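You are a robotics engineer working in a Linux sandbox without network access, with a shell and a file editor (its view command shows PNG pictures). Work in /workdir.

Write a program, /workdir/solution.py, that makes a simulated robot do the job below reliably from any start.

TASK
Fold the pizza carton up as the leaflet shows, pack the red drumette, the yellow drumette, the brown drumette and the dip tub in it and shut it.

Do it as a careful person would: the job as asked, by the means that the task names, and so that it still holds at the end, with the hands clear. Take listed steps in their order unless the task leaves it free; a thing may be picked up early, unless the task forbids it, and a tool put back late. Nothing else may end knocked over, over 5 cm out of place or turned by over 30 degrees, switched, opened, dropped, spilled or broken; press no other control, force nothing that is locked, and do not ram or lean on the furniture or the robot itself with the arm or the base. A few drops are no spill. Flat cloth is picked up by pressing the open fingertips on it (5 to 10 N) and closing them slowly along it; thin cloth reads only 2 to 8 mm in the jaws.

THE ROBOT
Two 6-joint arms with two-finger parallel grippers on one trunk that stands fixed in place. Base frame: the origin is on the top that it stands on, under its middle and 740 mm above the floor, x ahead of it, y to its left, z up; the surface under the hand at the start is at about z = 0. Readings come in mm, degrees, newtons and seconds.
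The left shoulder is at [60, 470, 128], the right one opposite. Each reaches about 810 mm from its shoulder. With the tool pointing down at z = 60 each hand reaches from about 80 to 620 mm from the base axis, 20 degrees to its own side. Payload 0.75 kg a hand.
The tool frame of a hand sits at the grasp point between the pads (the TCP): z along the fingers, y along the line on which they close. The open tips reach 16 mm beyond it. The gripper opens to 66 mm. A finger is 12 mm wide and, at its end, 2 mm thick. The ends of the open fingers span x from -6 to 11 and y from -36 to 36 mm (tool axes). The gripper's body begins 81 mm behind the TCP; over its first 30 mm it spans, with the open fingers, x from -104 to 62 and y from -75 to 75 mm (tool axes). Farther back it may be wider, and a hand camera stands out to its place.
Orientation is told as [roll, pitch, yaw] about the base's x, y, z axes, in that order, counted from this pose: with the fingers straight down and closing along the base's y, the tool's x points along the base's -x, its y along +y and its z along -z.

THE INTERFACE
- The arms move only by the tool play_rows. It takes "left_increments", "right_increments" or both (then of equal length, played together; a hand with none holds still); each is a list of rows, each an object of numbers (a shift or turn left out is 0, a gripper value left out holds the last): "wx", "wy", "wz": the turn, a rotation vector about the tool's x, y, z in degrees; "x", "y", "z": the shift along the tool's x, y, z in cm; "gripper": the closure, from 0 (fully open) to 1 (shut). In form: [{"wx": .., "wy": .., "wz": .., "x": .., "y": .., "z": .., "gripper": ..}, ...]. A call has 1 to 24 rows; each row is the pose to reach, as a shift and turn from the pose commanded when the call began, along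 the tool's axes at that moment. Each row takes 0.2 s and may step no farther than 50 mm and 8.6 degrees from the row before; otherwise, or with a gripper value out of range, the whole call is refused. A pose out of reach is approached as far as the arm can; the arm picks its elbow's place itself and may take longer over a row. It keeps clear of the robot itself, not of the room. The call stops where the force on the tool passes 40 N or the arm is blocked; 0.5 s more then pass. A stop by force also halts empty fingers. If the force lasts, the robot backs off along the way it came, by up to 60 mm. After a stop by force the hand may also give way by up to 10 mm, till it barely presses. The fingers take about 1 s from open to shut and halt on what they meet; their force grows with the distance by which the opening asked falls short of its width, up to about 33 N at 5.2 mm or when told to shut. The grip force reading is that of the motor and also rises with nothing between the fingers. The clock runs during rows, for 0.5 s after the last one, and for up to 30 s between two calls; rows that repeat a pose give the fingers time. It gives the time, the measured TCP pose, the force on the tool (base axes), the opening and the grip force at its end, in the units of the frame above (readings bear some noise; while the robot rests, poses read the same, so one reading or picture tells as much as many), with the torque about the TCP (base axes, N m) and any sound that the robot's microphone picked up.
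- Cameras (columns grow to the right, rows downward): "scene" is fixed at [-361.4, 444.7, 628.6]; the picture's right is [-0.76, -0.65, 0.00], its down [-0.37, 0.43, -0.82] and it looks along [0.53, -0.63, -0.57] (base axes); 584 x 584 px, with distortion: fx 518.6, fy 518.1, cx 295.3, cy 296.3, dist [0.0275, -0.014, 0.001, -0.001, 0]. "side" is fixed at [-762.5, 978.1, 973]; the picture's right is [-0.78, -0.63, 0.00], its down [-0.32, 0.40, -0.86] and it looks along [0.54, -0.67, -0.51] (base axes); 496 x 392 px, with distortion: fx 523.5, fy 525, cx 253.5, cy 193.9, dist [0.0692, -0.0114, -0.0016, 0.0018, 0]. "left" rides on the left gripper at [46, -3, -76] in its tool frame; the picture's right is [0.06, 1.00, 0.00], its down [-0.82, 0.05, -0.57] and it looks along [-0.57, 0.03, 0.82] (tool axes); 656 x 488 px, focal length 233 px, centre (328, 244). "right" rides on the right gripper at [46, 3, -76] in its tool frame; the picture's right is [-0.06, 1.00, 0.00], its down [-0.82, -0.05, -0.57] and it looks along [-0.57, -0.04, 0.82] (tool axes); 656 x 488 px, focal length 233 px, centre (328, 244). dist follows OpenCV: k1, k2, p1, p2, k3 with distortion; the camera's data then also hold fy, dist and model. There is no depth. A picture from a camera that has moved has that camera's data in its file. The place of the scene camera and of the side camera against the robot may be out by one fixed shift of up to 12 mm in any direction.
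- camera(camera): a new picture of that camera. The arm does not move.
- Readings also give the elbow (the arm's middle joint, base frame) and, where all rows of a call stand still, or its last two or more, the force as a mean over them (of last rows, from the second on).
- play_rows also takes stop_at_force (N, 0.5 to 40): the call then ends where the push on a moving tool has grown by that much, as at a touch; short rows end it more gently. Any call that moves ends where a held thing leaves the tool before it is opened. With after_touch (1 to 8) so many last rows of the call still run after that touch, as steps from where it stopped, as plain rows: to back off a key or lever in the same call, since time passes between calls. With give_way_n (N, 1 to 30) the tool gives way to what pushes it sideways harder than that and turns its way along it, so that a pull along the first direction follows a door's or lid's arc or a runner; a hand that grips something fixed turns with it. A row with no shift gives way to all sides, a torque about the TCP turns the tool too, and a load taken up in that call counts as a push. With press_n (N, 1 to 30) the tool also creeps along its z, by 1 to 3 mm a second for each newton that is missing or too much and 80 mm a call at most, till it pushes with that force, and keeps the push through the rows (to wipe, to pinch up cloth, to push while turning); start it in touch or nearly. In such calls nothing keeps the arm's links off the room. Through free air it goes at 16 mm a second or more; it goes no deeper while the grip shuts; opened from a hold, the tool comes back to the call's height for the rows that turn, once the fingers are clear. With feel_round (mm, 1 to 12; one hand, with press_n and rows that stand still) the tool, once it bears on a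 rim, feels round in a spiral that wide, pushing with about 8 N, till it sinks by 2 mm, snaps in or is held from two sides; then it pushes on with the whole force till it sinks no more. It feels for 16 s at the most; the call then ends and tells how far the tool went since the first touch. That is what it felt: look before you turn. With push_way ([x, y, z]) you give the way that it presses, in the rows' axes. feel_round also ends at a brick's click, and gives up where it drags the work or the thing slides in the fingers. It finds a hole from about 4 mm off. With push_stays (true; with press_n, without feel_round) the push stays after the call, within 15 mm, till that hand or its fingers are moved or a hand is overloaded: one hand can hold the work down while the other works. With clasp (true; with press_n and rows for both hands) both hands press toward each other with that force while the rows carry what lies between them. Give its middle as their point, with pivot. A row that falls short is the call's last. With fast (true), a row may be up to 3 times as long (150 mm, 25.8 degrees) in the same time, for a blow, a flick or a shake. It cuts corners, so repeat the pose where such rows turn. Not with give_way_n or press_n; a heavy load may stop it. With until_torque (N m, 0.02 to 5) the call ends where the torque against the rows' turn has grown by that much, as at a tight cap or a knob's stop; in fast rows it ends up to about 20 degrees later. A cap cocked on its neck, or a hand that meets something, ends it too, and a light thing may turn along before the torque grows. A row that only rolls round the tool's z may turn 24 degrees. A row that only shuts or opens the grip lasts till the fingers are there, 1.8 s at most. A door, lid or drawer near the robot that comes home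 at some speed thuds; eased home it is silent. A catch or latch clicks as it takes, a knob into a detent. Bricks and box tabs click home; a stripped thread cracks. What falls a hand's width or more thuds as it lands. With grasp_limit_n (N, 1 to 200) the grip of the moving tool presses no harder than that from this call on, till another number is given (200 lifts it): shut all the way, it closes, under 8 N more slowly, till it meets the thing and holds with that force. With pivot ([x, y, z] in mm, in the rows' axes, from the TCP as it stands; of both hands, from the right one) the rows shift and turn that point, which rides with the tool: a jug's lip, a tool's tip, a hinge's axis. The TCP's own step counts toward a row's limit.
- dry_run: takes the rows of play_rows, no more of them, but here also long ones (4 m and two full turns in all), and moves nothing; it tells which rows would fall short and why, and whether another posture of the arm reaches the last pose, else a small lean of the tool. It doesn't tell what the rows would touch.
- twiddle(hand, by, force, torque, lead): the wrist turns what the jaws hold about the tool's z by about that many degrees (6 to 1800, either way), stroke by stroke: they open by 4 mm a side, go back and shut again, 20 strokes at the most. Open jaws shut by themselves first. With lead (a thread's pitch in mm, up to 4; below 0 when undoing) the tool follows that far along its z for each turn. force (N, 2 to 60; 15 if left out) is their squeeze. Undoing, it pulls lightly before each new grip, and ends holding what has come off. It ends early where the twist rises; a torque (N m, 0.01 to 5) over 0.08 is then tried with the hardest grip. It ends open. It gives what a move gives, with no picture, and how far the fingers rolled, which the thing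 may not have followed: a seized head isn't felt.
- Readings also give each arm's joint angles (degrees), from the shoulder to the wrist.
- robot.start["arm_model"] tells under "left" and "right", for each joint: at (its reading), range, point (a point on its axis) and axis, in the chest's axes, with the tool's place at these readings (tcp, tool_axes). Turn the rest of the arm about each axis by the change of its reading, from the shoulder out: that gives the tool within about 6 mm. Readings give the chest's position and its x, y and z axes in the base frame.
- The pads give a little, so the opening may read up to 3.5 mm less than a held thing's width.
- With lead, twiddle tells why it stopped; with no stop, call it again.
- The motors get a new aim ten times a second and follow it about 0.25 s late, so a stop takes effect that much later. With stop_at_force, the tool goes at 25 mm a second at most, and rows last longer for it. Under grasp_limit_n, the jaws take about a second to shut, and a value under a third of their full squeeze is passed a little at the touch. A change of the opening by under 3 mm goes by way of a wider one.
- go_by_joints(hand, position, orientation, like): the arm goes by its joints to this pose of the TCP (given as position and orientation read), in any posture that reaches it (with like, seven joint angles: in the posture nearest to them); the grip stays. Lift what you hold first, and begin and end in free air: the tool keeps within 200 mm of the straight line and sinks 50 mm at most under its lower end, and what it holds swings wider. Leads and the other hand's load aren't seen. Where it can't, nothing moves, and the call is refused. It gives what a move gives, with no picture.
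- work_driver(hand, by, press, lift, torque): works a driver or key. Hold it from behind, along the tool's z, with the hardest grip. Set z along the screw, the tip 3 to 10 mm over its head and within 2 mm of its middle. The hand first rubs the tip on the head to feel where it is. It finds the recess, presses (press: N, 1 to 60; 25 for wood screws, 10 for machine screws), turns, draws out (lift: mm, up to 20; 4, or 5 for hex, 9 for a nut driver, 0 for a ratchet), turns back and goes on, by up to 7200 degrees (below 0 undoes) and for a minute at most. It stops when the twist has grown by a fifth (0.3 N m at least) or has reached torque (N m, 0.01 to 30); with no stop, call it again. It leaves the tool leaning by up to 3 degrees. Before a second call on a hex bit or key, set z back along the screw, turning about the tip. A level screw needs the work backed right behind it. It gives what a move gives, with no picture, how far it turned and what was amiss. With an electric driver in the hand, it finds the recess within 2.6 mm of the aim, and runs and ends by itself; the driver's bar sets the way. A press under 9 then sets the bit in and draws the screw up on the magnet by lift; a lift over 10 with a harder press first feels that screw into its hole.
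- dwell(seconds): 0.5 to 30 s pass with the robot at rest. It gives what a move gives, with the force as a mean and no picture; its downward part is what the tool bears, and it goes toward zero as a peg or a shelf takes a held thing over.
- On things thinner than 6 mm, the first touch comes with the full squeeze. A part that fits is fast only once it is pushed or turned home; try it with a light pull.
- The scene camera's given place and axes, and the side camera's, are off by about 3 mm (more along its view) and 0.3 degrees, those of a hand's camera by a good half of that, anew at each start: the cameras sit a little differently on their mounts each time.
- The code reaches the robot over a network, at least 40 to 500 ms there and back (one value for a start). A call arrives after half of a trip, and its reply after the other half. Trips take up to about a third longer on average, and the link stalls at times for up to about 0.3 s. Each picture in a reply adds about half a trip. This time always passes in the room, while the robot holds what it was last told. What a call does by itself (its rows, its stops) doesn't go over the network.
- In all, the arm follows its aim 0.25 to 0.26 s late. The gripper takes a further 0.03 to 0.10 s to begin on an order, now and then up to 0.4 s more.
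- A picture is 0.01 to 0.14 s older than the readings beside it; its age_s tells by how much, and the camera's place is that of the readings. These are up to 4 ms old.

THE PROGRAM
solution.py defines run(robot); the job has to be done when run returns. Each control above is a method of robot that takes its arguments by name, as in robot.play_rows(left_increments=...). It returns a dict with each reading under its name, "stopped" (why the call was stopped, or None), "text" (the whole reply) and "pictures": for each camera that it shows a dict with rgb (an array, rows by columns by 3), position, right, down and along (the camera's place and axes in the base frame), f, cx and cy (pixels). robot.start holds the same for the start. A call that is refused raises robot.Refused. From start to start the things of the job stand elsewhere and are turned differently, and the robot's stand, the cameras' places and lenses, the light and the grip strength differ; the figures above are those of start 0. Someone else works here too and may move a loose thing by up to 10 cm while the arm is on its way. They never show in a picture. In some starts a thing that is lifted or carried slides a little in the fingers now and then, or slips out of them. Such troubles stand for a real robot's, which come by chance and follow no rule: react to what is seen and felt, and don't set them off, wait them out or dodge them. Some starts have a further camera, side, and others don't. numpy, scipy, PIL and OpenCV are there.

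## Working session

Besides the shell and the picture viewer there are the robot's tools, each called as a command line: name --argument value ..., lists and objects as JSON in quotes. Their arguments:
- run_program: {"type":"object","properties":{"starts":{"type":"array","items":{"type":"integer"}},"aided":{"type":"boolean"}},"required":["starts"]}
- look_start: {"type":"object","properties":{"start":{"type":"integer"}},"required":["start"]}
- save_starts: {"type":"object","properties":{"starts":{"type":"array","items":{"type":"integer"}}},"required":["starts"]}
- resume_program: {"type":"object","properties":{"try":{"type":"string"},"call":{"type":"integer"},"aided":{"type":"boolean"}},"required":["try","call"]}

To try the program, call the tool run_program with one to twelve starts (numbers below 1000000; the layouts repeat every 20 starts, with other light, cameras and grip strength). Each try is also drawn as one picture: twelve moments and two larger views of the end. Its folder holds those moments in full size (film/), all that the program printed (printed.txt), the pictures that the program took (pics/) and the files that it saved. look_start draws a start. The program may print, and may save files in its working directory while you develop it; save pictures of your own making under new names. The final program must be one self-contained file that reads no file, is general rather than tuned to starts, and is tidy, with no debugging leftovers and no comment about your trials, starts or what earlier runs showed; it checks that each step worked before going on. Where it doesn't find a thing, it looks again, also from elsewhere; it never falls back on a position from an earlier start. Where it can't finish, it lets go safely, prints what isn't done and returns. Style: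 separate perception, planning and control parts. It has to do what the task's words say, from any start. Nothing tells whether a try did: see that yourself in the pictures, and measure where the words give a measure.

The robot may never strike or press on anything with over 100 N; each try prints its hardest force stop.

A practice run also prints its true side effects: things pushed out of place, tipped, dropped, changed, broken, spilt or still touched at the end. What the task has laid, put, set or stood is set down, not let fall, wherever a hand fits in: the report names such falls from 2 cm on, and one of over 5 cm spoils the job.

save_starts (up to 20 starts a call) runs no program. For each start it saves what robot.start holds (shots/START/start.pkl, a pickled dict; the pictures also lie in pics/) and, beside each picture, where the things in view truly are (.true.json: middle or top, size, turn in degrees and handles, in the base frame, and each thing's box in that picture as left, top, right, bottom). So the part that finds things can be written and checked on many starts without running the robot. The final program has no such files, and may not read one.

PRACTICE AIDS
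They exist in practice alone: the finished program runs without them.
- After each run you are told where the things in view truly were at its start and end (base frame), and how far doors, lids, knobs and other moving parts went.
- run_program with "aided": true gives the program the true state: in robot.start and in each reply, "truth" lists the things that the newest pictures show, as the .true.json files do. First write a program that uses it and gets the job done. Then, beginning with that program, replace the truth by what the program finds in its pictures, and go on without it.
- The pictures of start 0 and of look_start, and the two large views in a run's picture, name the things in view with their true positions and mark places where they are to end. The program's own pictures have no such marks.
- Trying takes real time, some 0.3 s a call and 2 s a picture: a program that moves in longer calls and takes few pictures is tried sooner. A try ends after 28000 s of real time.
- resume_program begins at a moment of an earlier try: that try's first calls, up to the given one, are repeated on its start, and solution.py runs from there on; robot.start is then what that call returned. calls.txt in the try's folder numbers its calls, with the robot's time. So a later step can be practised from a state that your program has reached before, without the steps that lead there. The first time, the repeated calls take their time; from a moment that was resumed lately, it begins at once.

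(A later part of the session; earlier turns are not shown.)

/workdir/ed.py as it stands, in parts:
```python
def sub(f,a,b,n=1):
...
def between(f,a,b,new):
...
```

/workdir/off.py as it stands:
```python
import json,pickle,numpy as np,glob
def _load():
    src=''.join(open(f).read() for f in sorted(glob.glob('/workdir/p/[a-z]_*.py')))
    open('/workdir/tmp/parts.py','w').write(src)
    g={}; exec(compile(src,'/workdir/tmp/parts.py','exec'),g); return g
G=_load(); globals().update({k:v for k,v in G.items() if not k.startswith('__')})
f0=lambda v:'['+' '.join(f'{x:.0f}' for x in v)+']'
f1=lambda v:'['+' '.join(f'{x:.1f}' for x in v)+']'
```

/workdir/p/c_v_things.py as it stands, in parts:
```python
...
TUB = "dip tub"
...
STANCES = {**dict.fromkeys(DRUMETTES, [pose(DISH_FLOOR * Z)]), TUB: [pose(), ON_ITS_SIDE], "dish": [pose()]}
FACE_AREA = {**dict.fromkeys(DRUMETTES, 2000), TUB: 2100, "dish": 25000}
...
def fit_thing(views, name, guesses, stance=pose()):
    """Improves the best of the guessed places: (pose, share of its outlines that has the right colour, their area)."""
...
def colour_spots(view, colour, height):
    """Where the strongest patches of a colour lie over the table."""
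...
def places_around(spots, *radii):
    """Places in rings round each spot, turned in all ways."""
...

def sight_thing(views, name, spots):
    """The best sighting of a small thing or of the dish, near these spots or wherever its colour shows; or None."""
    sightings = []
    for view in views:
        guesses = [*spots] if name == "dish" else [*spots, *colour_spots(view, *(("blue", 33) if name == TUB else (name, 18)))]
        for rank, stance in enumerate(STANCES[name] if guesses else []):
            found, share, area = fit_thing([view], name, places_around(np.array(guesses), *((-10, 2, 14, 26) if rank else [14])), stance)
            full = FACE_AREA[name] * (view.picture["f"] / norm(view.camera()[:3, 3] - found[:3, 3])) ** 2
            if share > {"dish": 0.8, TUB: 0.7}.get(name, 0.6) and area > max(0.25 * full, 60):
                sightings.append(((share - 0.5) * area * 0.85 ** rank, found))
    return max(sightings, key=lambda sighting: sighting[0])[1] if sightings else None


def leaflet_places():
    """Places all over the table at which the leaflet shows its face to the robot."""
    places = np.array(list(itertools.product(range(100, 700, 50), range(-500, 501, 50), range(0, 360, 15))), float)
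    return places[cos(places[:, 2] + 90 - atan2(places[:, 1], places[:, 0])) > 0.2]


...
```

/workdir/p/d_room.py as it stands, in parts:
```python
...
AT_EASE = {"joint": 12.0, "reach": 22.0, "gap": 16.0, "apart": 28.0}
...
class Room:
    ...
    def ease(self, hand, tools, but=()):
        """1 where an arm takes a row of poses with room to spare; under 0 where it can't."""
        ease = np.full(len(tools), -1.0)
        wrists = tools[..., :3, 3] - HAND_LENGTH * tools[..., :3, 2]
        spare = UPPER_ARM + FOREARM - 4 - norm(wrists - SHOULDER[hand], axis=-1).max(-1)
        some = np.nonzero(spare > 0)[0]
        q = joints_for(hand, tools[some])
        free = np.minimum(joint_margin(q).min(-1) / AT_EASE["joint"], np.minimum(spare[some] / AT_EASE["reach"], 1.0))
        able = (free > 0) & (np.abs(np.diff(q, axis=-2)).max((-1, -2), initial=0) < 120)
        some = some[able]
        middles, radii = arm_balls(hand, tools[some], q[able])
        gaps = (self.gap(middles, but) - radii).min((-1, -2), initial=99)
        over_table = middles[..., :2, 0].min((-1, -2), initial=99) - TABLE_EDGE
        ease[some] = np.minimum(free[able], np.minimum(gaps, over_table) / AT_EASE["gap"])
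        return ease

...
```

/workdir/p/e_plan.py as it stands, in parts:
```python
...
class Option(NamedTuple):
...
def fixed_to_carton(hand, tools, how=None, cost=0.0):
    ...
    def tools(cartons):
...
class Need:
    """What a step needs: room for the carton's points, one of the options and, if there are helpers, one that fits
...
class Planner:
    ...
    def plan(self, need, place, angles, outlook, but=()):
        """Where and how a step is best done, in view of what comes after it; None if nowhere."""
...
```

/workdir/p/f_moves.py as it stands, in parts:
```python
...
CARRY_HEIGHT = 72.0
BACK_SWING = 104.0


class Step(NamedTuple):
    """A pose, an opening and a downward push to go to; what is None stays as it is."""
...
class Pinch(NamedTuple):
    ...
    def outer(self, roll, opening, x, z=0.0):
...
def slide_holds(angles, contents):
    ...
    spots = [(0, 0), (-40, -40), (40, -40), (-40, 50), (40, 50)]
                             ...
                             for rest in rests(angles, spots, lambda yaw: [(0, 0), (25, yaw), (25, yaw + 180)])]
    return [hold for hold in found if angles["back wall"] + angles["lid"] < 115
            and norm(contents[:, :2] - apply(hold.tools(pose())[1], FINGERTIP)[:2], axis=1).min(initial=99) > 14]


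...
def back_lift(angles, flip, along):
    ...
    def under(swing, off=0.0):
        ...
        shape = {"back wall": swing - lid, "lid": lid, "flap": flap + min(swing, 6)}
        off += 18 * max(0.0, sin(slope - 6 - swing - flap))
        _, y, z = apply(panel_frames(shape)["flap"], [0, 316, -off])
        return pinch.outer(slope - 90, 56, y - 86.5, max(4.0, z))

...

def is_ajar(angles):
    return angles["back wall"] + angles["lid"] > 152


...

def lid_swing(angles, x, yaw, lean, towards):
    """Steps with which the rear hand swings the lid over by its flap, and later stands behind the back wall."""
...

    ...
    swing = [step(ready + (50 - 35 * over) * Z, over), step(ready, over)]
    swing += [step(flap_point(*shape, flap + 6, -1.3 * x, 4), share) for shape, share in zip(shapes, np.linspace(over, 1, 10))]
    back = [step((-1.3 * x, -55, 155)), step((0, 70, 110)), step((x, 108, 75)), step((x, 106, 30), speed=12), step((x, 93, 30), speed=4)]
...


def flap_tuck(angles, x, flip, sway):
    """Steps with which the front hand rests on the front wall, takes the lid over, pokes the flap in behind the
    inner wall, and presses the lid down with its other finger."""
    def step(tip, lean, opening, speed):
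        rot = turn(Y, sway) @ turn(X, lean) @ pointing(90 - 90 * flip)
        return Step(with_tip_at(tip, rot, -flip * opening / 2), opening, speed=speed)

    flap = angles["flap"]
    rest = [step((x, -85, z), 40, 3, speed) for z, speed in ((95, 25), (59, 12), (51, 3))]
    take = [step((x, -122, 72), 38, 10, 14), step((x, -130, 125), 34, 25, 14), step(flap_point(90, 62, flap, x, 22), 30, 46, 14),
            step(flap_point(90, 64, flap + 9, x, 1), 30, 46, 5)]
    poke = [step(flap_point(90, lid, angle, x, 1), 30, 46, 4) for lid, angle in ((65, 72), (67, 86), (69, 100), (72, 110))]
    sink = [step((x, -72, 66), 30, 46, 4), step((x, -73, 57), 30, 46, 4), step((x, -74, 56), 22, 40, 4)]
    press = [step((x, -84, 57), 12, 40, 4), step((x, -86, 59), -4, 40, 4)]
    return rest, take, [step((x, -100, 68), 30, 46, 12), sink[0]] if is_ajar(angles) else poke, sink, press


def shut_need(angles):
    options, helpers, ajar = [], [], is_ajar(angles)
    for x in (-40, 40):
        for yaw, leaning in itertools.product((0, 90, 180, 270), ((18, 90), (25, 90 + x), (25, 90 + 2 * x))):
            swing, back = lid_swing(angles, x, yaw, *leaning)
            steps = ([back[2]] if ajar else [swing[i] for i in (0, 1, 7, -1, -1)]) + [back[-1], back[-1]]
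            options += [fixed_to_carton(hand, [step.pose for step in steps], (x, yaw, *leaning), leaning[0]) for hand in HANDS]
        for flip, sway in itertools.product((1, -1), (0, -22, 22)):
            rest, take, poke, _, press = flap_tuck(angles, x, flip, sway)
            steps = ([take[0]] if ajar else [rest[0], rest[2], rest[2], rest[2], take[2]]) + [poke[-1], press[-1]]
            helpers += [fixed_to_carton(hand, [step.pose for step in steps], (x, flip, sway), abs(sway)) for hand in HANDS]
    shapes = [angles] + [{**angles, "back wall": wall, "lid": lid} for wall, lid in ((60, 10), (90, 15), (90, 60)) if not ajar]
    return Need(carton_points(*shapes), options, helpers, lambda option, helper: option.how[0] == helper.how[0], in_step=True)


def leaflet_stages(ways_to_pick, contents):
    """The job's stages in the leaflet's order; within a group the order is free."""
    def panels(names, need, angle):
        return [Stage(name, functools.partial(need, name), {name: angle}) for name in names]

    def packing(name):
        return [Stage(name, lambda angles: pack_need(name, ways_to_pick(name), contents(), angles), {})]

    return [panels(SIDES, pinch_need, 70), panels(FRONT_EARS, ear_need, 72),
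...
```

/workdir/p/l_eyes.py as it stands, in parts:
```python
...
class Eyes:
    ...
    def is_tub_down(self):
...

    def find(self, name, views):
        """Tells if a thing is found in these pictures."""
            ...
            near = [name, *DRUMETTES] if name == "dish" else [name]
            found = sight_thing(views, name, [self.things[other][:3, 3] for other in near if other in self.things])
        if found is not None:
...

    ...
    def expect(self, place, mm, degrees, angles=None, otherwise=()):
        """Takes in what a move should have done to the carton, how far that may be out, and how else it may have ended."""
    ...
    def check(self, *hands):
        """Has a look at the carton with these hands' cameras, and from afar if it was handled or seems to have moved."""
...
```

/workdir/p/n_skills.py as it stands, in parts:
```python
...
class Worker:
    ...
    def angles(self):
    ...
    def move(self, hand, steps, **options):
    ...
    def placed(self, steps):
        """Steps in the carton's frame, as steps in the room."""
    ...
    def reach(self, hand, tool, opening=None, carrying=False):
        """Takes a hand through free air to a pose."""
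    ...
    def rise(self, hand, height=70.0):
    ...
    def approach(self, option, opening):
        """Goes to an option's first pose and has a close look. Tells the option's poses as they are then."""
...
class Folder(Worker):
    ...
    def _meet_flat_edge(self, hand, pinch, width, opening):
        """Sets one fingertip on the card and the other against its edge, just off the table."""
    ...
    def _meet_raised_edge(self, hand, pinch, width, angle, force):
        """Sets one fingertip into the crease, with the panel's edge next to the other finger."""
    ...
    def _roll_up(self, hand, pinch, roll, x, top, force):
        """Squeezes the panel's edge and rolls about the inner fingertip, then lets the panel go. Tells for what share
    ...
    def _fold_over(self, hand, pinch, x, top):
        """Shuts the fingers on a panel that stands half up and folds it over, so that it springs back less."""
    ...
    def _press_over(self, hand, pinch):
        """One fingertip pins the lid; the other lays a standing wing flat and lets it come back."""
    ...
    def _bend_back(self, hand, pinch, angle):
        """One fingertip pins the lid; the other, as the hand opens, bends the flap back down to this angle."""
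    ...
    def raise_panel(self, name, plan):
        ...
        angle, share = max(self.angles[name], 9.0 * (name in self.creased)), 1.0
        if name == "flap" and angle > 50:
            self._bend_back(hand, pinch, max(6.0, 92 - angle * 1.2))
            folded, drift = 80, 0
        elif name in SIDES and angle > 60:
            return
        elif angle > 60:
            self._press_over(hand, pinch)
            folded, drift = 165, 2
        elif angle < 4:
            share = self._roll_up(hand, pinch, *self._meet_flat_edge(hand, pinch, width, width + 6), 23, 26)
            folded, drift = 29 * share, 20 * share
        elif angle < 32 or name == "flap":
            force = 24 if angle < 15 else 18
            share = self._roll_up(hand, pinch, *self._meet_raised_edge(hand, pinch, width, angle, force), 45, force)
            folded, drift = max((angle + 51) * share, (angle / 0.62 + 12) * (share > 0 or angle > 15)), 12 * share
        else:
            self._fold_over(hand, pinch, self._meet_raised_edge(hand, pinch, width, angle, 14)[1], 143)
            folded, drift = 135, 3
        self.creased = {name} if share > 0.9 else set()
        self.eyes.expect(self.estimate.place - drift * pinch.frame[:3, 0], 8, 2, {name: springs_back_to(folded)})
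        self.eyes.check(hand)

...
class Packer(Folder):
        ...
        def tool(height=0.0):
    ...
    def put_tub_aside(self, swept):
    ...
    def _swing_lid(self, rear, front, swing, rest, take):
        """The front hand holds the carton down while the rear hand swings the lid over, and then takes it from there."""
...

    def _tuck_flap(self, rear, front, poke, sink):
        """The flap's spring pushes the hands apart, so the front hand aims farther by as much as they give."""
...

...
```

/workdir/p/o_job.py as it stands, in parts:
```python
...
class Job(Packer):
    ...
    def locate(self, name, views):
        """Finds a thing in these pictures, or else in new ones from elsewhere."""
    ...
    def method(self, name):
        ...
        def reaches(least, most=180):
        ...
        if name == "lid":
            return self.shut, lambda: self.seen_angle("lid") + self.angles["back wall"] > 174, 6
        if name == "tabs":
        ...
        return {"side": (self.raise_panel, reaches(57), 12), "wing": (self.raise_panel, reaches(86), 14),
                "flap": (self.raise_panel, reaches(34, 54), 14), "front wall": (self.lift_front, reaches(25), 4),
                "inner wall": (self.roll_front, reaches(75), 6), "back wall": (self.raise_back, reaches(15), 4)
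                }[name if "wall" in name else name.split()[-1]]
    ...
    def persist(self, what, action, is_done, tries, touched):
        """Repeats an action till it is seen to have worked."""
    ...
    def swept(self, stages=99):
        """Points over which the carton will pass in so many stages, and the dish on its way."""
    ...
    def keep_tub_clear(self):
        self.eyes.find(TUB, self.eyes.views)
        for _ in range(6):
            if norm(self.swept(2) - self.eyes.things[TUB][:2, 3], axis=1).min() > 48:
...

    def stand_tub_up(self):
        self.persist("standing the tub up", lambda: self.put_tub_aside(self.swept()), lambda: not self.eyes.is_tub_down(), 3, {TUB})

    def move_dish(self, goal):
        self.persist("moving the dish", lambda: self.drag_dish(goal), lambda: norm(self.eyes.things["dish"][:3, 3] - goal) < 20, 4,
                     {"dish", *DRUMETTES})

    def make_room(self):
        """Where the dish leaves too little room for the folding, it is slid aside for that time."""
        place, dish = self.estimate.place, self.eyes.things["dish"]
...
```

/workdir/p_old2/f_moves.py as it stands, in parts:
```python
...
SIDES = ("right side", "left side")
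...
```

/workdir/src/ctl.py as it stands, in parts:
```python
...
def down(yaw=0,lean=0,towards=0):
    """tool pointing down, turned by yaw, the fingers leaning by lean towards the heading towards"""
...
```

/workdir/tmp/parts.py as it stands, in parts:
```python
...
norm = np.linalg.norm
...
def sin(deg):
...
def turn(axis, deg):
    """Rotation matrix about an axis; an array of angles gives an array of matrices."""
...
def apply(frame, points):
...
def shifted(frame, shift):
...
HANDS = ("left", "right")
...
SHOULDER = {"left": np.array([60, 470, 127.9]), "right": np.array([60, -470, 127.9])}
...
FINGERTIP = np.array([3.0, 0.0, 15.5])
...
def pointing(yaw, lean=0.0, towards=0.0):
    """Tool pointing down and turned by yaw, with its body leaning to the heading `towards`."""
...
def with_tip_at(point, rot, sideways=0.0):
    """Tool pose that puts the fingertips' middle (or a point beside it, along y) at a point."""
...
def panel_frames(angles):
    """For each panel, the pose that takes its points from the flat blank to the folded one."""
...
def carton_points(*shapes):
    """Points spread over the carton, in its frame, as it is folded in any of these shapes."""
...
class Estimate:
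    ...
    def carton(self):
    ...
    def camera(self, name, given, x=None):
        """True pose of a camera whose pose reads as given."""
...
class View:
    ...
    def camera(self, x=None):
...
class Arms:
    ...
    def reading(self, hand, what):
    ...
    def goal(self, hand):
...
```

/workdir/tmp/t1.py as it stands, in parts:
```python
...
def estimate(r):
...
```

```bash
cd /workdir && cat > e.py <<'EOF'
from ed import *
# tub
f='c_v_things.py'
between(f,'def sight_thing(','def leaflet_places','''def sight_thing(views, name, spots, in_passing=False):
    """The best sighting of a small thing or of the dish, near these spots or wherever its colour shows; or None.
    In passing, only a thing counts that stands upright and in plain view."""
    sightings = []
    for view in views:
        guesses = [*spots] if name == "dish" else [*spots, *colour_spots(view, *(("blue", 33) if name == TUB else (name, 18)))]
        for rank, stance in enumerate(STANCES[name][:1 if in_passing else 2] if guesses else []):
            found, share, area = fit_thing([view], name, places_around(np.array(guesses), *((-10, 2, 14, 26) if rank else [14])), stance)
            full = FACE_AREA[name] * (view.picture["f"] / norm(view.camera()[:3, 3] - found[:3, 3])) ** 2
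            if share > {"dish": 0.8, TUB: 0.7}.get(name, 0.6) and area > max((0.7 if in_passing else 0.45 if rank else 0.25) * full, 60):
                sightings.append(((share - 0.5) * area * 0.85 ** rank, found))
    return max(sightings, key=lambda sighting: sighting[0])[1] if sightings else None


''')
f='l_eyes.py'
sub(f,'def find(self, name, views):','def find(self, name, views, in_passing=False):')
sub(f,'for other in near if other in self.things])','for other in near if other in self.things], in_passing)')
f='o_job.py'
sub(f,'''        self.eyes.find(TUB, self.eyes.views)
''','''        self.eyes.find(TUB, [view for view in self.eyes.views if view.name == "scene"], in_passing=True)
''')
between(f,'    def stand_tub_up(self):','    def move_dish','''    def stand_tub_up(self):
        def action():
            self.locate(TUB, [])
            if self.eyes.is_tub_down():
                self.put_tub_aside(self.swept())

        self.persist("standing the tub up", action, lambda: not self.eyes.is_tub_down(), 3, {TUB})

''')
sub(f,'self.angles["back wall"] > 174, 6','self.angles["back wall"] > 172, 6')
sub(f,'reaches(34, 54), 14','reaches(42, 56), 14')
sub(f,'(self.raise_back, reaches(15), 4)','(self.raise_back, reaches(15), 6)')
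# near the shoulder
sub('d_room.py','''        ease[some] = np.minimum(free[able], np.minimum(gaps, over_table) / AT_EASE["gap"])
''','''        tips = apply(tools[some], FINGERTIP)  # near its own foot an arm is too stiff to press with care
        supple = np.clip((norm(tips[..., :2] - SHOULDER[hand][:2], axis=-1) - 160) / 70 + (tips[..., 2] > 5), 0.4, 1).min(-1, initial=1)
        ease[some] = np.min([free[able], supple, np.minimum(gaps, over_table) / AT_EASE["gap"]], 0)
''')
# flap
f='n_skills.py'
between(f,'        if name == "flap" and angle > 50:','        self.creased = {name}','''        if name == "flap" and angle > 50:
            self._bend_back(hand, pinch, max(6.0, 97 - angle * 1.2))
            folded, drift = 82, 0
        elif name in SIDES and angle > 60 or name == "flap" and angle > 44:
            return
        elif angle > 60:
            self._press_over(hand, pinch)
            folded, drift = 165, 2
        elif angle < 4:
            share = self._roll_up(hand, pinch, *self._meet_flat_edge(hand, pinch, width, width + 6), 23, 26)
            folded, drift = 29 * share, 20 * share
        elif angle < 32:
            force, top = 24 if angle < 15 else 18, np.interp(angle, (24, 29), (45, 35)) if name == "flap" else 45
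            share = self._roll_up(hand, pinch, *self._meet_raised_edge(hand, pinch, width, angle, force), top, force)
            folded, drift = max((angle + top + 6) * share, (angle / 0.62 + 12) * (share > 0 or angle > 15)), 12 * share
        else:
            top = np.interp(angle, (36, 44), (95, 103)) if name == "flap" else 143
            self._fold_over(hand, pinch, self._meet_raised_edge(hand, pinch, width, angle, 14)[1], top)
            folded, drift = top - 8, 3
''')
f='f_moves.py'
sub(f,'''        off += 18 * max(0.0, sin(slope - 6 - swing - flap))
        _, y, z = apply(panel_frames(shape)["flap"], [0, 316, -off])
        return pinch.outer(slope - 90, 56, y - 86.5, max(4.0, z))''','''        off += 21 * max(0.0, sin(slope - 6 - swing - flap))
        _, y, z = apply(panel_frames(shape)["flap"], [0, 313, -off])
        return pinch.outer(slope - 90, 56, y - 86.5, z if swing else 5.0)''')
between(f,'def is_ajar(angles):','def lid_swing','''def lid_turn(angles):
    """How far the lid is over. From AJAR on its wings hold it; from LANDED on the flap has reached the front wall."""
    return angles["back wall"] + angles["lid"]


def flap_point(wall, lid, flap, x, off, far=24.0):
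    """A point off the flap's outer face, so far from its crease."""
    return apply(panel_frames({"back wall": wall, "lid": lid, "flap": flap})["flap"], [x, 298 + far, -off])


''')
sub(f,'BACK_SWING = 104.0\n','BACK_SWING = 104.0\nAJAR, LANDED, SHUT = 135.0, 160.0, 172.0\n')
sub(f,'angles["back wall"] + angles["lid"] < 115','lid_turn(angles) < 115')
sub('o_job.py','self.angles["back wall"] > 172, 6','self.angles["back wall"] > SHUT, 6')
sub(f,'flap_point(*shape, flap + 6, -1.3 * x, 4), share)','flap_point(*shape, flap + 6, -1.3 * x, 4, 22), share)')
between(f,'def flap_tuck(','def leaflet_stages','''def flap_tuck(angles, x, flip, sway):
    """Steps with which the front hand gets ready, takes the lid over, pokes the flap in behind the inner wall, and
    presses the lid down with its other finger. To get ready it rests on the front wall; if the lid is ajar, it
    pushes on the flap's edge instead, to crease it more."""
    def step(tip, lean, opening, speed):
        rot = turn(Y, sway) @ turn(X, lean) @ pointing(90 - 90 * flip)
        return Step(with_tip_at(tip, rot, -flip * opening / 2), opening, speed=speed)

    wall, lid, flap = (angles["back wall"], angles["lid"] + 2, 58) if lid_turn(angles) > AJAR else (90, 62, angles["flap"])
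    ready = [step((x, -85, z), 40, 3, speed) for z, speed in ((95, 25), (59, 12), (51, 3))]
    take = [step((x, -122, 72), 38, 10, 14), step((x, -130, 125), 34, 25, 14), step(flap_point(wall, lid, flap, x, 22), 30, 46, 14),
            step(flap_point(wall, lid + 2, flap + 9, x, 1), 30, 46, 5)]
    poke = [step(flap_point(*shape, x, 1), 30, 46, 3) for shape in np.linspace((wall, lid + 3, max(72, flap + 18)), (90, 72, 110), 4)]
    sink = [step((x, -72, 66), 30, 46, 4), step((x, -73, 57), 30, 46, 4), step((x, -74, 56), 22, 40, 4)]
    press = [step((x, -84, 57), 12, 40, 4), step((x, -86, 59), -4, 40, 4)]
    if lid_turn(angles) > LANDED:
        return take[:1], [step((x, -100, 68), 30, 46, 12)], sink[:1], sink, press
    if lid_turn(angles) > AJAR:
        low, high = (flap_point(wall, lid - lift, angle, x, 0, 39) - [0, 6, 26] for lift, angle in ((2, 30), (7, 122)))
        ready = [step(tip, 8, 0, speed) for tip, speed in ((low - 20 * Y, 14), (low, 6), (high, 5), (high, 5), (low - 20 * Y, 8))]
        take = take[1:]
    return ready, take, poke, sink, press


def shut_need(angles):
    options, helpers, ajar = [], [], lid_turn(angles) > AJAR
    for x in (-40, 40):
        for yaw, leaning in itertools.product((0, 90, 180, 270), ((18, 90), (25, 90 + x), (25, 90 + 2 * x))):
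            swing, back = lid_swing(angles, x, yaw, *leaning)
            steps = ([back[2], back[-1]] if ajar else [swing[i] for i in (0, 1, 7, -1, -1)]) + [back[-1], back[-1]]
            options += [fixed_to_carton(hand, [step.pose for step in steps], (x, yaw, *leaning), leaning[0]) for hand in HANDS]
        for flip, sway in itertools.product((1, -1), (0, -22, 22)):
            ready, take, poke, _, press = flap_tuck(angles, x, flip, sway)
            steps = ([ready[0], take[0]] if ajar else [ready[0], ready[2], ready[2], ready[2], take[2]]) + [poke[-1], press[-1]]
            helpers += [fixed_to_carton(hand, [step.pose for step in steps], (x, flip, sway), abs(sway)) for hand in HANDS]
    shapes = [angles] + [{**angles, "back wall": wall, "lid": lid} for wall, lid in ((60, 10), (90, 15), (90, 60)) if not ajar]
    return Need(carton_points(*shapes), options, helpers, lambda option, helper: option.how[0] == helper.how[0], in_step=True)


''')
f='n_skills.py'
between(f,'    def _tuck_flap(',None,'''    def _tuck_flap(self, rear, front, poke, sink, press, least_push):
        """The flap's spring pushes the hands apart, so the front hand aims farther by as much as they give. If they
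        feel less than the least push, the finger has slid off the flap, which then isn't pressed down."""
        def farther(steps, way):
            return [step._replace(pose=shifted(step.pose, way * inward)) for step in self.placed(steps)]

        def pushed_in(hand):
            return apply(self.arms.tool(hand) - self.arms.goal(hand), FINGERTIP) @ inward

        inward, give = self.estimate.carton[:3, 1], 2.0
        for steps in (poke, poke[-1:], poke[-1:]):
            self.move(front, farther(steps, give) + [Step()])
            give = np.clip(pushed_in(rear) - pushed_in(front) + 3, 3, 30)
        if (np.array(self.arms.reading(rear, "wrist_force")) - self.arms.reading(front, "wrist_force")) @ inward > least_push:
            self.move(front, farther(poke[-1:] + sink, give))
            self.move(front, self.placed(press) + [Step(push=6), Step()])

    def shut(self, _, plan):
        """The rear hand swings the lid over and backs the carton while the front hand tucks the flap in."""
        rear, front, ajar = plan.option.hand, plan.helper.hand, lid_turn(self.angles) > AJAR
        self.approach(plan.helper, 3)
        if ajar != (lid_turn(self.angles) > AJAR) or lid_turn(self.angles) > SHUT:
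            return
        swing, back = lid_swing(self.angles, *plan.option.how)
        ready, take, *tuck = flap_tuck(self.angles, *plan.helper.how)
        self.arms.arm[front].bearing = -plan.helper.how[1]
        if ajar:
            self.reach(rear, self.placed(back)[2].pose, 0)
            self.move(rear, self.placed(back)[3:])
            self.move(front, self.placed(ready + take))
        else:
            self._swing_lid(rear, front, swing, ready, take)
            self.move(rear, self.placed(back))
        self._tuck_flap(rear, front, *tuck, least_push=-np.inf if ajar else 4)
        self.rise(front)
        self.move(rear, self.placed(back)[-2:-4:-1])
        home, *amiss = (dict(zip(("back wall", "lid", "flap"), shape)) for shape in ((88, 92, 88), (85, 79, 88), (84, 64, 45), (55, 50, 45)))
        self.eyes.expect(self.estimate.place, 4, 2, home, amiss)
        self.eyes.check(front)
''')
EOF
python3 e.py; sed -n 135,246p p/e_plan.py
```

```text
            balls = functools.cache(functools.partial(option_balls, flat_pose(places[usable[n]])))
            for i, j in sorted(map(tuple, np.argwhere(hopes[..., n] < found[0])), key=lambda pair: hopes[(*pair, n)])[:40]:
                if hopes[i, j, n] < found[0]:
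                    option, helper = need.options[i], need.helpers[j] if need.helpers else None
                    apart = ball_gap(balls(*option[:2]), balls(*helper[:2]), need.in_step) / AT_EASE["apart"] if helper else 1
                    if prices[i, j, n] + need.price(apart) < found[0]:
                        found = (prices[i, j, n] + need.price(apart), usable[n], option, helper,
                                 min(ease[i, n], helper_ease[j, n], room[n], apart))
        return found

    def _spread(self, costs, gaps, turning, least=6):
        """For each place, the least sum of a place's cost and the way from there; and the place before it on that way."""
        toll = np.where(gaps >= least, 4.5 * (1 + np.clip(20.0 - gaps, 0, 30) / 5), np.inf)[self.links].max(0)
        toll[-len(PLACES):] += 0 if turning else np.inf
        free, sources = np.isfinite(toll), np.nonzero(np.isfinite(costs))[0]
        ends = np.hstack([self.links[:, free], [np.full(len(sources), len(PLACES)), sources]])
        graph = sparse.coo_matrix((np.r_[toll[free], costs[sources] + 1], tuple(ends)), (len(PLACES) + 1,) * 2)
        sums, before = csgraph.dijkstra(graph, directed=False, indices=len(PLACES), return_predecessors=True)
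        return sums[:-1].astype(np.float32), before[:-1]

    def _stage_costs(self, stage, done):
        """For each place, the cost of doing a stage there, and all the rest. The arms are tried at a sample of places."""
        need, absent = stage.need(shape_after(done)), self._absent(done)
        room = need.price(self.room.lattice_gaps(LATTICE, need.points, absent) / AT_EASE["gap"])
        prices = self._prices.setdefault(stage.name, np.full(len(PLACES), np.nan, np.float32))
        some = np.nonzero(np.isfinite(room) & np.isnan(prices) & (PLACES @ [1, 2, 3] // 15 % 3 == 0))[0]
        prices[some] = np.inf
        for batch in np.array_split(some, len(some) // 1000 + 1) if need.options and need.helpers != [] else []:
            usable, _, price, _, helper_price = self._prices_at(need, PLACES[batch], absent)
            prices[batch[usable]] = (price[:, None] + helper_price + need.crowding[..., None]).min((0, 1))
        return np.fmin(room + prices, HOPELESS) + self.outlook([*done, stage])

    def pending(self, done):
        """The stages that may come next."""
        names = {stage.name for stage in done}
        return next(filter(None, ([stage for stage in group if stage.name not in names] for group in self.groups)), [])

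    def _choices(self, done):
        key = frozenset(stage.name for stage in done)
        if key not in self._outlooks:
            shape = shape_after(done)
            gaps = self.room.lattice_gaps(LATTICE, carton_points(shape), self._absent(done))
            self._outlooks[key] = [(stage, *self._spread(self._stage_costs(stage, done), gaps, handles(shape))) for stage in self.pending(done)]
        return self._outlooks[key]

    def outlook(self, done):
        """For each place, the cost of the rest of the job from there."""
        return np.min([costs for _, costs, _ in self._choices(done)] or [np.zeros(len(PLACES))], 0)

    def next_stage(self, done, place):
        """The stage that is best done next, and the lattice's way to where it is done."""
        way = [place_number(place)]
        stage, _, before = min(self._choices(done), key=lambda choice: choice[1][way[0]])
        while before[way[-1]] < len(PLACES):
            way.append(before[way[-1]])
        return stage, PLACES[way]

    def cost(self, done, place):
        return self.outlook(done)[place_number(place)]

    def swept(self, done, place, count=99):
        """Points (x, y) over which the carton is expected to pass in the next stages."""
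        done, points = list(done), [apply(flat_pose(place), carton_points(shape_after(done)))]
        while self.pending(done) and len(points) <= count:
            stage, way = self.next_stage(done, place)
            points.append(apply(flat_pose(way[::-1][::2]), carton_points(shape_after(done))).reshape(-1, 3))
            done, place = [*done, stage], way[-1]
        return np.vstack(points)[:, :2]

    def plan(self, need, place, angles, outlook, but=()):
        """Where and how a step is best done, in view of what comes after it; None if nowhere."""
        here, turning = place_number(place), handles(angles)
        places = PLACES if turning else PLACES * [1, 1, 0] + place * Z
        near = distances_from(PLACES[here]) < 16
        gaps = self.room.lattice_gaps(LATTICE, carton_points(angles), but)
        ways, before = self._spread(np.where(np.arange(len(PLACES)) == here, 0, np.inf), gaps, turning, min(6, gaps[here] - 2))
        costs = ways + outlook + 110
        found = self.best(need, place[None], outlook[near].min(keepdims=True), but)
        found = found[0], None, *found[2:]
        order = np.nonzero((costs < found[0]) & (self.room.lattice_gaps(LATTICE, need.points, but) >= LEAST_EASE * AT_EASE["gap"]))[0]
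        order = order[np.argsort(costs[order])]
        for batch in np.array_split(order, len(order) // 500 + 1):
            if not len(batch) or found[0] < costs[batch[0]] + 60:
                break
            better = self.best(need, places[batch], costs[batch], but)
            if better[0] < found[0]:
                found = better[0], batch[better[1]], *better[2:]
        if found[0] == np.inf:
            return None
        numbers = [] if found[1] is None else [found[1]]
        while numbers and before[numbers[0]] not in (here, len(PLACES)):
            numbers.insert(0, before[numbers[0]])
        way = np.vstack([place, places[numbers]])
        way[:, 2] = np.unwrap(way[:, 2], period=360)
        return Plan(way, *found[2:])

    def leg(self, way, points, holds):
        """The longest straight move along a way that one of the holds can make: (places, hold), or None."""
        least = min(8.0, self.room.carton_gap(way, points).min() - 3)
        for end in way[:0:-1]:
            places = np.linspace(way[0], end, int(norm((end - way[0]) * [1, 1, 3]) / 12) + 2)
            if self.room.carton_gap(places, points).min() >= least:
                apt = [hold for hold in holds if hold.how != "rest" or abs(end[2] - way[0, 2]) < 3]
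                eases = [self.room.ease(hold.hand, hold.tools(flat_pose(places)).reshape(1, -1, 4, 4))[0] for hold in apt]
                prices = Need.price(np.array(eases)) + [hold.cost for hold in apt]
                if prices.min(initial=np.inf) < np.inf:
                    return places, apt[prices.argmin()]
        return None

    def plan_here(self, need, place):
        found = self.best(need, place[None], np.zeros(1))
        return Plan(place[None], *found[2:]) if found[0] < np.inf else None
```

```bash
cd /workdir && ls && wc -l p/*.py && grep -n "is_ajar" -r p mock.py exp/*.py; cat mk2.sh; cat exp/full.py
```

```text
__pycache__
calib.py
coll.py
d1.py
dv.py
e.py
ed.py
exp
fitev.py
last.sh
mk.sh
mk2.sh
mock.py
mont.py
off.py
ov.py
p
p_old1
p_old2
p_old3
p_old4
p_old5
pics
prof.py
rec.py
resid.py
rp.py
runs
shots
show.py
sim.py
solution.py
src
st.py
start0
t1.py
t7.py
t8.py
t9.py
tmp
tr.py
track.py
vw.py
    99 p/a_geo.py
   183 p/b_model.py
   108 p/c_state.py
    64 p/c_t_view.py
   253 p/c_u_carton.py
   154 p/c_v_things.py
   146 p/d_room.py
   116 p/dev.py
   246 p/e_plan.py
   411 p/f_moves.py
   158 p/l_eyes.py
   189 p/m_arms.py
   501 p/n_skills.py
   235 p/o_job.py
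  2863 total
#!/bin/bash
# mk2.sh exp.py [statefile]
cd /workdir
{ cat p/[a-z]_*.py p/dev.py
if [ -n "$2" ]; then echo "STATE='$(cat $2)'"; else echo "STATE=None"; fi; cat $1; } > solution.py; python3 -m py_compile solution.py
def run(robot):
    w=make_job(robot,STATE)
    def body():
        if not STATE:
            w.survey(); log(*[w.eyes.tell(n) for n in w.eyes.things]); w.dump(); w.make_room()
        w.work(); w.withdraw()
    guarded(w,body)
```

```bash
cd /workdir && cat p/o_job.py
```

```text
# ======================================================================================
# The job
# ======================================================================================

LOOKOUTS = [np.array([x, y, 0.0]) for y in (0, -220, 220, -440, 440) for x in (150, 380)]


class Job(Packer):
    """Takes the stages in turn, each till it is seen to be done."""

    def __init__(self, arms, eyes, room):
        super().__init__(arms, eyes, Planner(room, leaflet_stages(self.ways_to_pick, eyes.contents)))
        self.done, self.reopened = [], []
        self.dish_way = []  # while the dish is to stand aside, its poses from there to its own place

    def ways_to_pick(self, name):
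        thing = self.eyes.things[name]
        return picks(self.room, name, thing, self.card()) or picks(self.room, name, thing)

    def search(self, what, is_found, near=()):
        """Looks with the hands, first near these points and then all over the table."""
        for spot in [*near, *LOOKOUTS]:
            for hand in sorted(HANDS, key=lambda hand: norm(SHOULDER[hand] - spot)):
                if self.go_to_see(hand, spot + _disc(70, 0)) and is_found(hand):
                    return
        raise Trouble(f"the {what} is nowhere to be seen")

    def locate(self, name, views):
        """Finds a thing in these pictures, or else in new ones from elsewhere."""
        if not self.eyes.find(name, views):
            near = [self.eyes.things[other][:3, 3] for other in (name, "dish") if other in self.eyes.things]
            self.search(name, lambda hand: self.eyes.find(name, self.eyes.look(hand, "scene")), near)

    def survey(self):
        """Finds everything, and learns the arms' errors from looks at the blank with the wrists turned."""
        eyes, things = self.eyes, ("leaflet", TUB, *DRUMETTES, "dish")
        views = eyes.views
        for name in things:
            eyes.find(name, views)
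        if not eyes.find_blank([view for view in views if view.name != "side"]):
            self.search("carton", lambda hand: eyes.find_blank(eyes.look(hand, "scene")))
        views = [view for view in views if view.name in HANDS]
        for hand in reversed(HANDS):
            for yaw in (0, -70, 70):
                if self.go_to_see(hand, self.card(), (yaw - 25, yaw, yaw + 25)) and self.sees_carton(hand):
                    views += eyes.views
            self.park(hand)
        views += eyes.look("scene")
        for name in things:
            self.locate(name, views)

    def sees_carton(self, *hands):
        try:
            self.eyes.check(*hands)
            return True
        except Trouble:
            return False

    def seen_angle(self, panel):
        """A panel's angle; if the last look left it in doubt, after a look from a better place."""
        for hand in sorted(HANDS, key=lambda hand: norm(SHOULDER[hand][:2] - self.estimate.place[:2])):
            points = apply(self.estimate.carton @ panel_frames(self.angles)[panel], np.pad(PANELS[panel]["outline"], ((0, 0), (0, 1))))
            if panel in self.eyes.unsure and self.go_to_see(hand, points):
                self.sees_carton(hand)
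        return self.angles[panel]

    def method(self, name):
        """(skill, test of its success, most tries) for a stage."""
        def reaches(least, most=180):
            return lambda: least < self.seen_angle(name) < most

        if name in BERTHS:
            return self.pack, lambda: name in self.eyes.packed, 7
        if name.endswith("ear"):
            return self.fold_ear, reaches(82 if "back" in name else 58), 4
        if name == "lid":
            return self.shut, lambda: self.seen_angle("lid") + self.angles["back wall"] > SHUT, 6
        if name == "tabs":
            return self.press_front, lambda: self.presses > 0 and self.arms.clicks > 1, 5
        return {"side": (self.raise_panel, reaches(57), 12), "wing": (self.raise_panel, reaches(86), 14),
                "flap": (self.raise_panel, reaches(42, 56), 14), "front wall": (self.lift_front, reaches(25), 4),
                "inner wall": (self.roll_front, reaches(75), 6), "back wall": (self.raise_back, reaches(15), 6)
                }[name if "wall" in name else name.split()[-1]]

    def recover(self, touched):
        """Frees the hands and has a fresh look at the carton and at the panels and things that were handled."""
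        touched = touched | {self.held[0]} if self.held else touched
        self.put_back()
        self.free_hands()
        self.eyes.locked = self.arms.clicks > 0
        self.eyes.expect(self.estimate.place, 12, 5, {panel: angle for panel, angle in self.angles.items() if panel in touched})
        if not self.sees_carton(*(hand for hand in HANDS if not self.parked[hand])):
            self.search("carton", self.sees_carton, [self.estimate.carton[:3, 3]])
        for name in self.eyes.things.keys() & touched:
            self.locate(name, self.eyes.views)

    def attempt(self, what, action, touched):
        """Tells if an action ran its course; recovers if it didn't."""
        for tries, step in enumerate([action] + [lambda: self.recover(touched)] * 3):
            try:
                step()
                return tries == 0
            except Trouble as trouble:
                print(f"{what}: {trouble}")
        raise Trouble(f"{what}: no way to go on")

    def persist(self, what, action, is_done, tries, touched):
        """Repeats an action till it is seen to have worked."""
        for _ in range(tries):
            if is_done():
                return
            self.attempt(what, action, touched)
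        if not is_done():
            raise Trouble(f"{what}: no success in {tries} tries")

    def swept(self, stages=99):
        """Points over which the carton will pass in so many stages, and the dish on its way."""
        return np.vstack([self.planner.swept(self.done, self.estimate.place, stages),
                          *(apply(dish, dish_points())[:, :2] for dish in self.dish_way)])

    def keep_tub_clear(self):
        self.eyes.find(TUB, [view for view in self.eyes.views if view.name == "scene"], in_passing=True)
        for _ in range(6):
            if norm(self.swept(2) - self.eyes.things[TUB][:2, 3], axis=1).min() > 48:
                return
            if self.attempt("putting the tub aside", lambda: self.put_tub_aside(self.swept()), {TUB}):
                return

    def stand_tub_up(self):
        def action():
            self.locate(TUB, [])
            if self.eyes.is_tub_down():
                self.put_tub_aside(self.swept())

        self.persist("standing the tub up", action, lambda: not self.eyes.is_tub_down(), 3, {TUB})

    def move_dish(self, goal):
        self.persist("moving the dish", lambda: self.drag_dish(goal), lambda: norm(self.eyes.things["dish"][:3, 3] - goal) < 20, 4,
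                     {"dish", *DRUMETTES})

    def make_room(self):
        """Where the dish leaves too little room for the folding, it is slid aside for that time."""
        place, dish = self.estimate.place, self.eyes.things["dish"]
        if self.planner.cost([], place) > 1100:
            roomier = Planner(self.room, self.planner.groups, without_dish=True)
            shift = dish_shift(self.room, dish, self.card(), roomier.swept([], place))
            if shift is not None and roomier.cost([], place) < self.planner.cost([], place) - 400:
                self.planner, self.dish_way = roomier, list(pose(np.linspace(shift, 0, 8)) @ dish)
                self.keep_tub_clear()
                self.move_dish(self.dish_way[0][:3, 3])
                self.planner = Planner(self.room, self.planner.groups)

    def return_dish(self):
        """Takes the carton off the dish's way home, to where the rest can be done, and slides the dish back."""
        points, way = carton_points(self.angles), self.dish_way
        self.room.set("dish", *map(dish_solid, way))
        in_the_way = self.room.lattice_gaps(LATTICE, points, tuple(set(self.room.things) - {"dish"})) < 25
        self.room.set("dish", dish_solid(way[-1]))
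        self.planner.forget()
        outlook = self.planner.outlook(self.done) + 5 * HOPELESS * in_the_way
        self.room.set("dish", dish_solid(self.eyes.things["dish"]))
        self.prepare(lambda angles: Need(points, slide_holds(angles, self.eyes.contents())), outlook)
        self.move_dish(way[-1][:3, 3])
        self.dish_way = []

    def lapsed(self):
        """Those of the last stages whose panels, on a later look, turn out not to be folded."""
        return [stage for stage in self.done[-3:] if self.angles.get(stage.name, 0) < stage.leaves.get(stage.name, 0) - 28
                and self.reopened.count(stage) < 2]

    def approach(self, option, opening):
        tools = super().approach(option, opening)
        if self.lapsed():
            raise Trouble(f"the {self.lapsed()[0].name} isn't folded")
        return tools

    def do_stage(self, stage):
        """Tries a stage till it is done, or an earlier one has lapsed. Places and ways that led nowhere are shunned."""
        def need_at(angles):
            need = stage.need(angles)
            need.options = [option._replace(cost=option.cost + 30 * ways.count(str(option[:3:2]))) for option in need.options]
            return need

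        def action():
            self.stand_tub_up()
            plan = self.prepare(need_at, self.planner.outlook([*self.done, stage]) + sum(80 * (distances_from(at) < 45) for at in places))
            places.extend([] if stage.name in BERTHS else [self.estimate.place])
            ways.append(str(plan.option[:3:2]))
            before = self.angles.get(stage.name, 0)
            skill(stage.name, plan)
            if self.angles.get(stage.name, 0) > before + 3:
                del places[-1], ways[-1]

        skill, is_done, tries = self.method(stage.name)
        places, ways = [], []
        self.persist(stage.name, action, lambda: self.lapsed() or is_done(), tries, {stage.name, *stage.leaves})
        lapsed = self.lapsed()
        self.done = [old for old in self.done if old not in lapsed] if lapsed else [*self.done, stage]
        for old in lapsed:
            self.reopened.append(old)
            self.eyes.expect(self.estimate.place, 1, 1, {old.name: self.angles[old.name]})

    def work(self):
        while self.planner.pending(self.done):
            if self.angles["back wall"] < 15:
                self.keep_tub_clear()
            else:
                self.persist("returning the dish", self.return_dish, lambda: not self.dish_way, 2, {"dish"})
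            self.do_stage(self.planner.next_stage(self.done, self.estimate.place)[0])

    def withdraw(self):
        """Sets down what is held and takes both hands away."""
        for step in (self.put_back, self.free_hands, *(functools.partial(self.park, hand) for hand in HANDS)):
            try:
                step()
            except Trouble as trouble:
                print(f"withdrawing: {trouble}")

    def undone(self):
        return [stage.name for group in self.planner.groups for stage in group if stage not in self.done]


def run(robot):
    estimate, room = Estimate(robot.start), Room()
    job = Job(Arms(robot, estimate), Eyes(robot, estimate, room), room)
    try:
        job.survey()
        job.make_room()
        job.work()
    except Trouble as trouble:
        print(f"Giving up. {trouble}")
    job.withdraw()
    print(f"Not done: {', '.join(job.undone())}." if job.undone() else "The carton is folded, packed and shut.")
```

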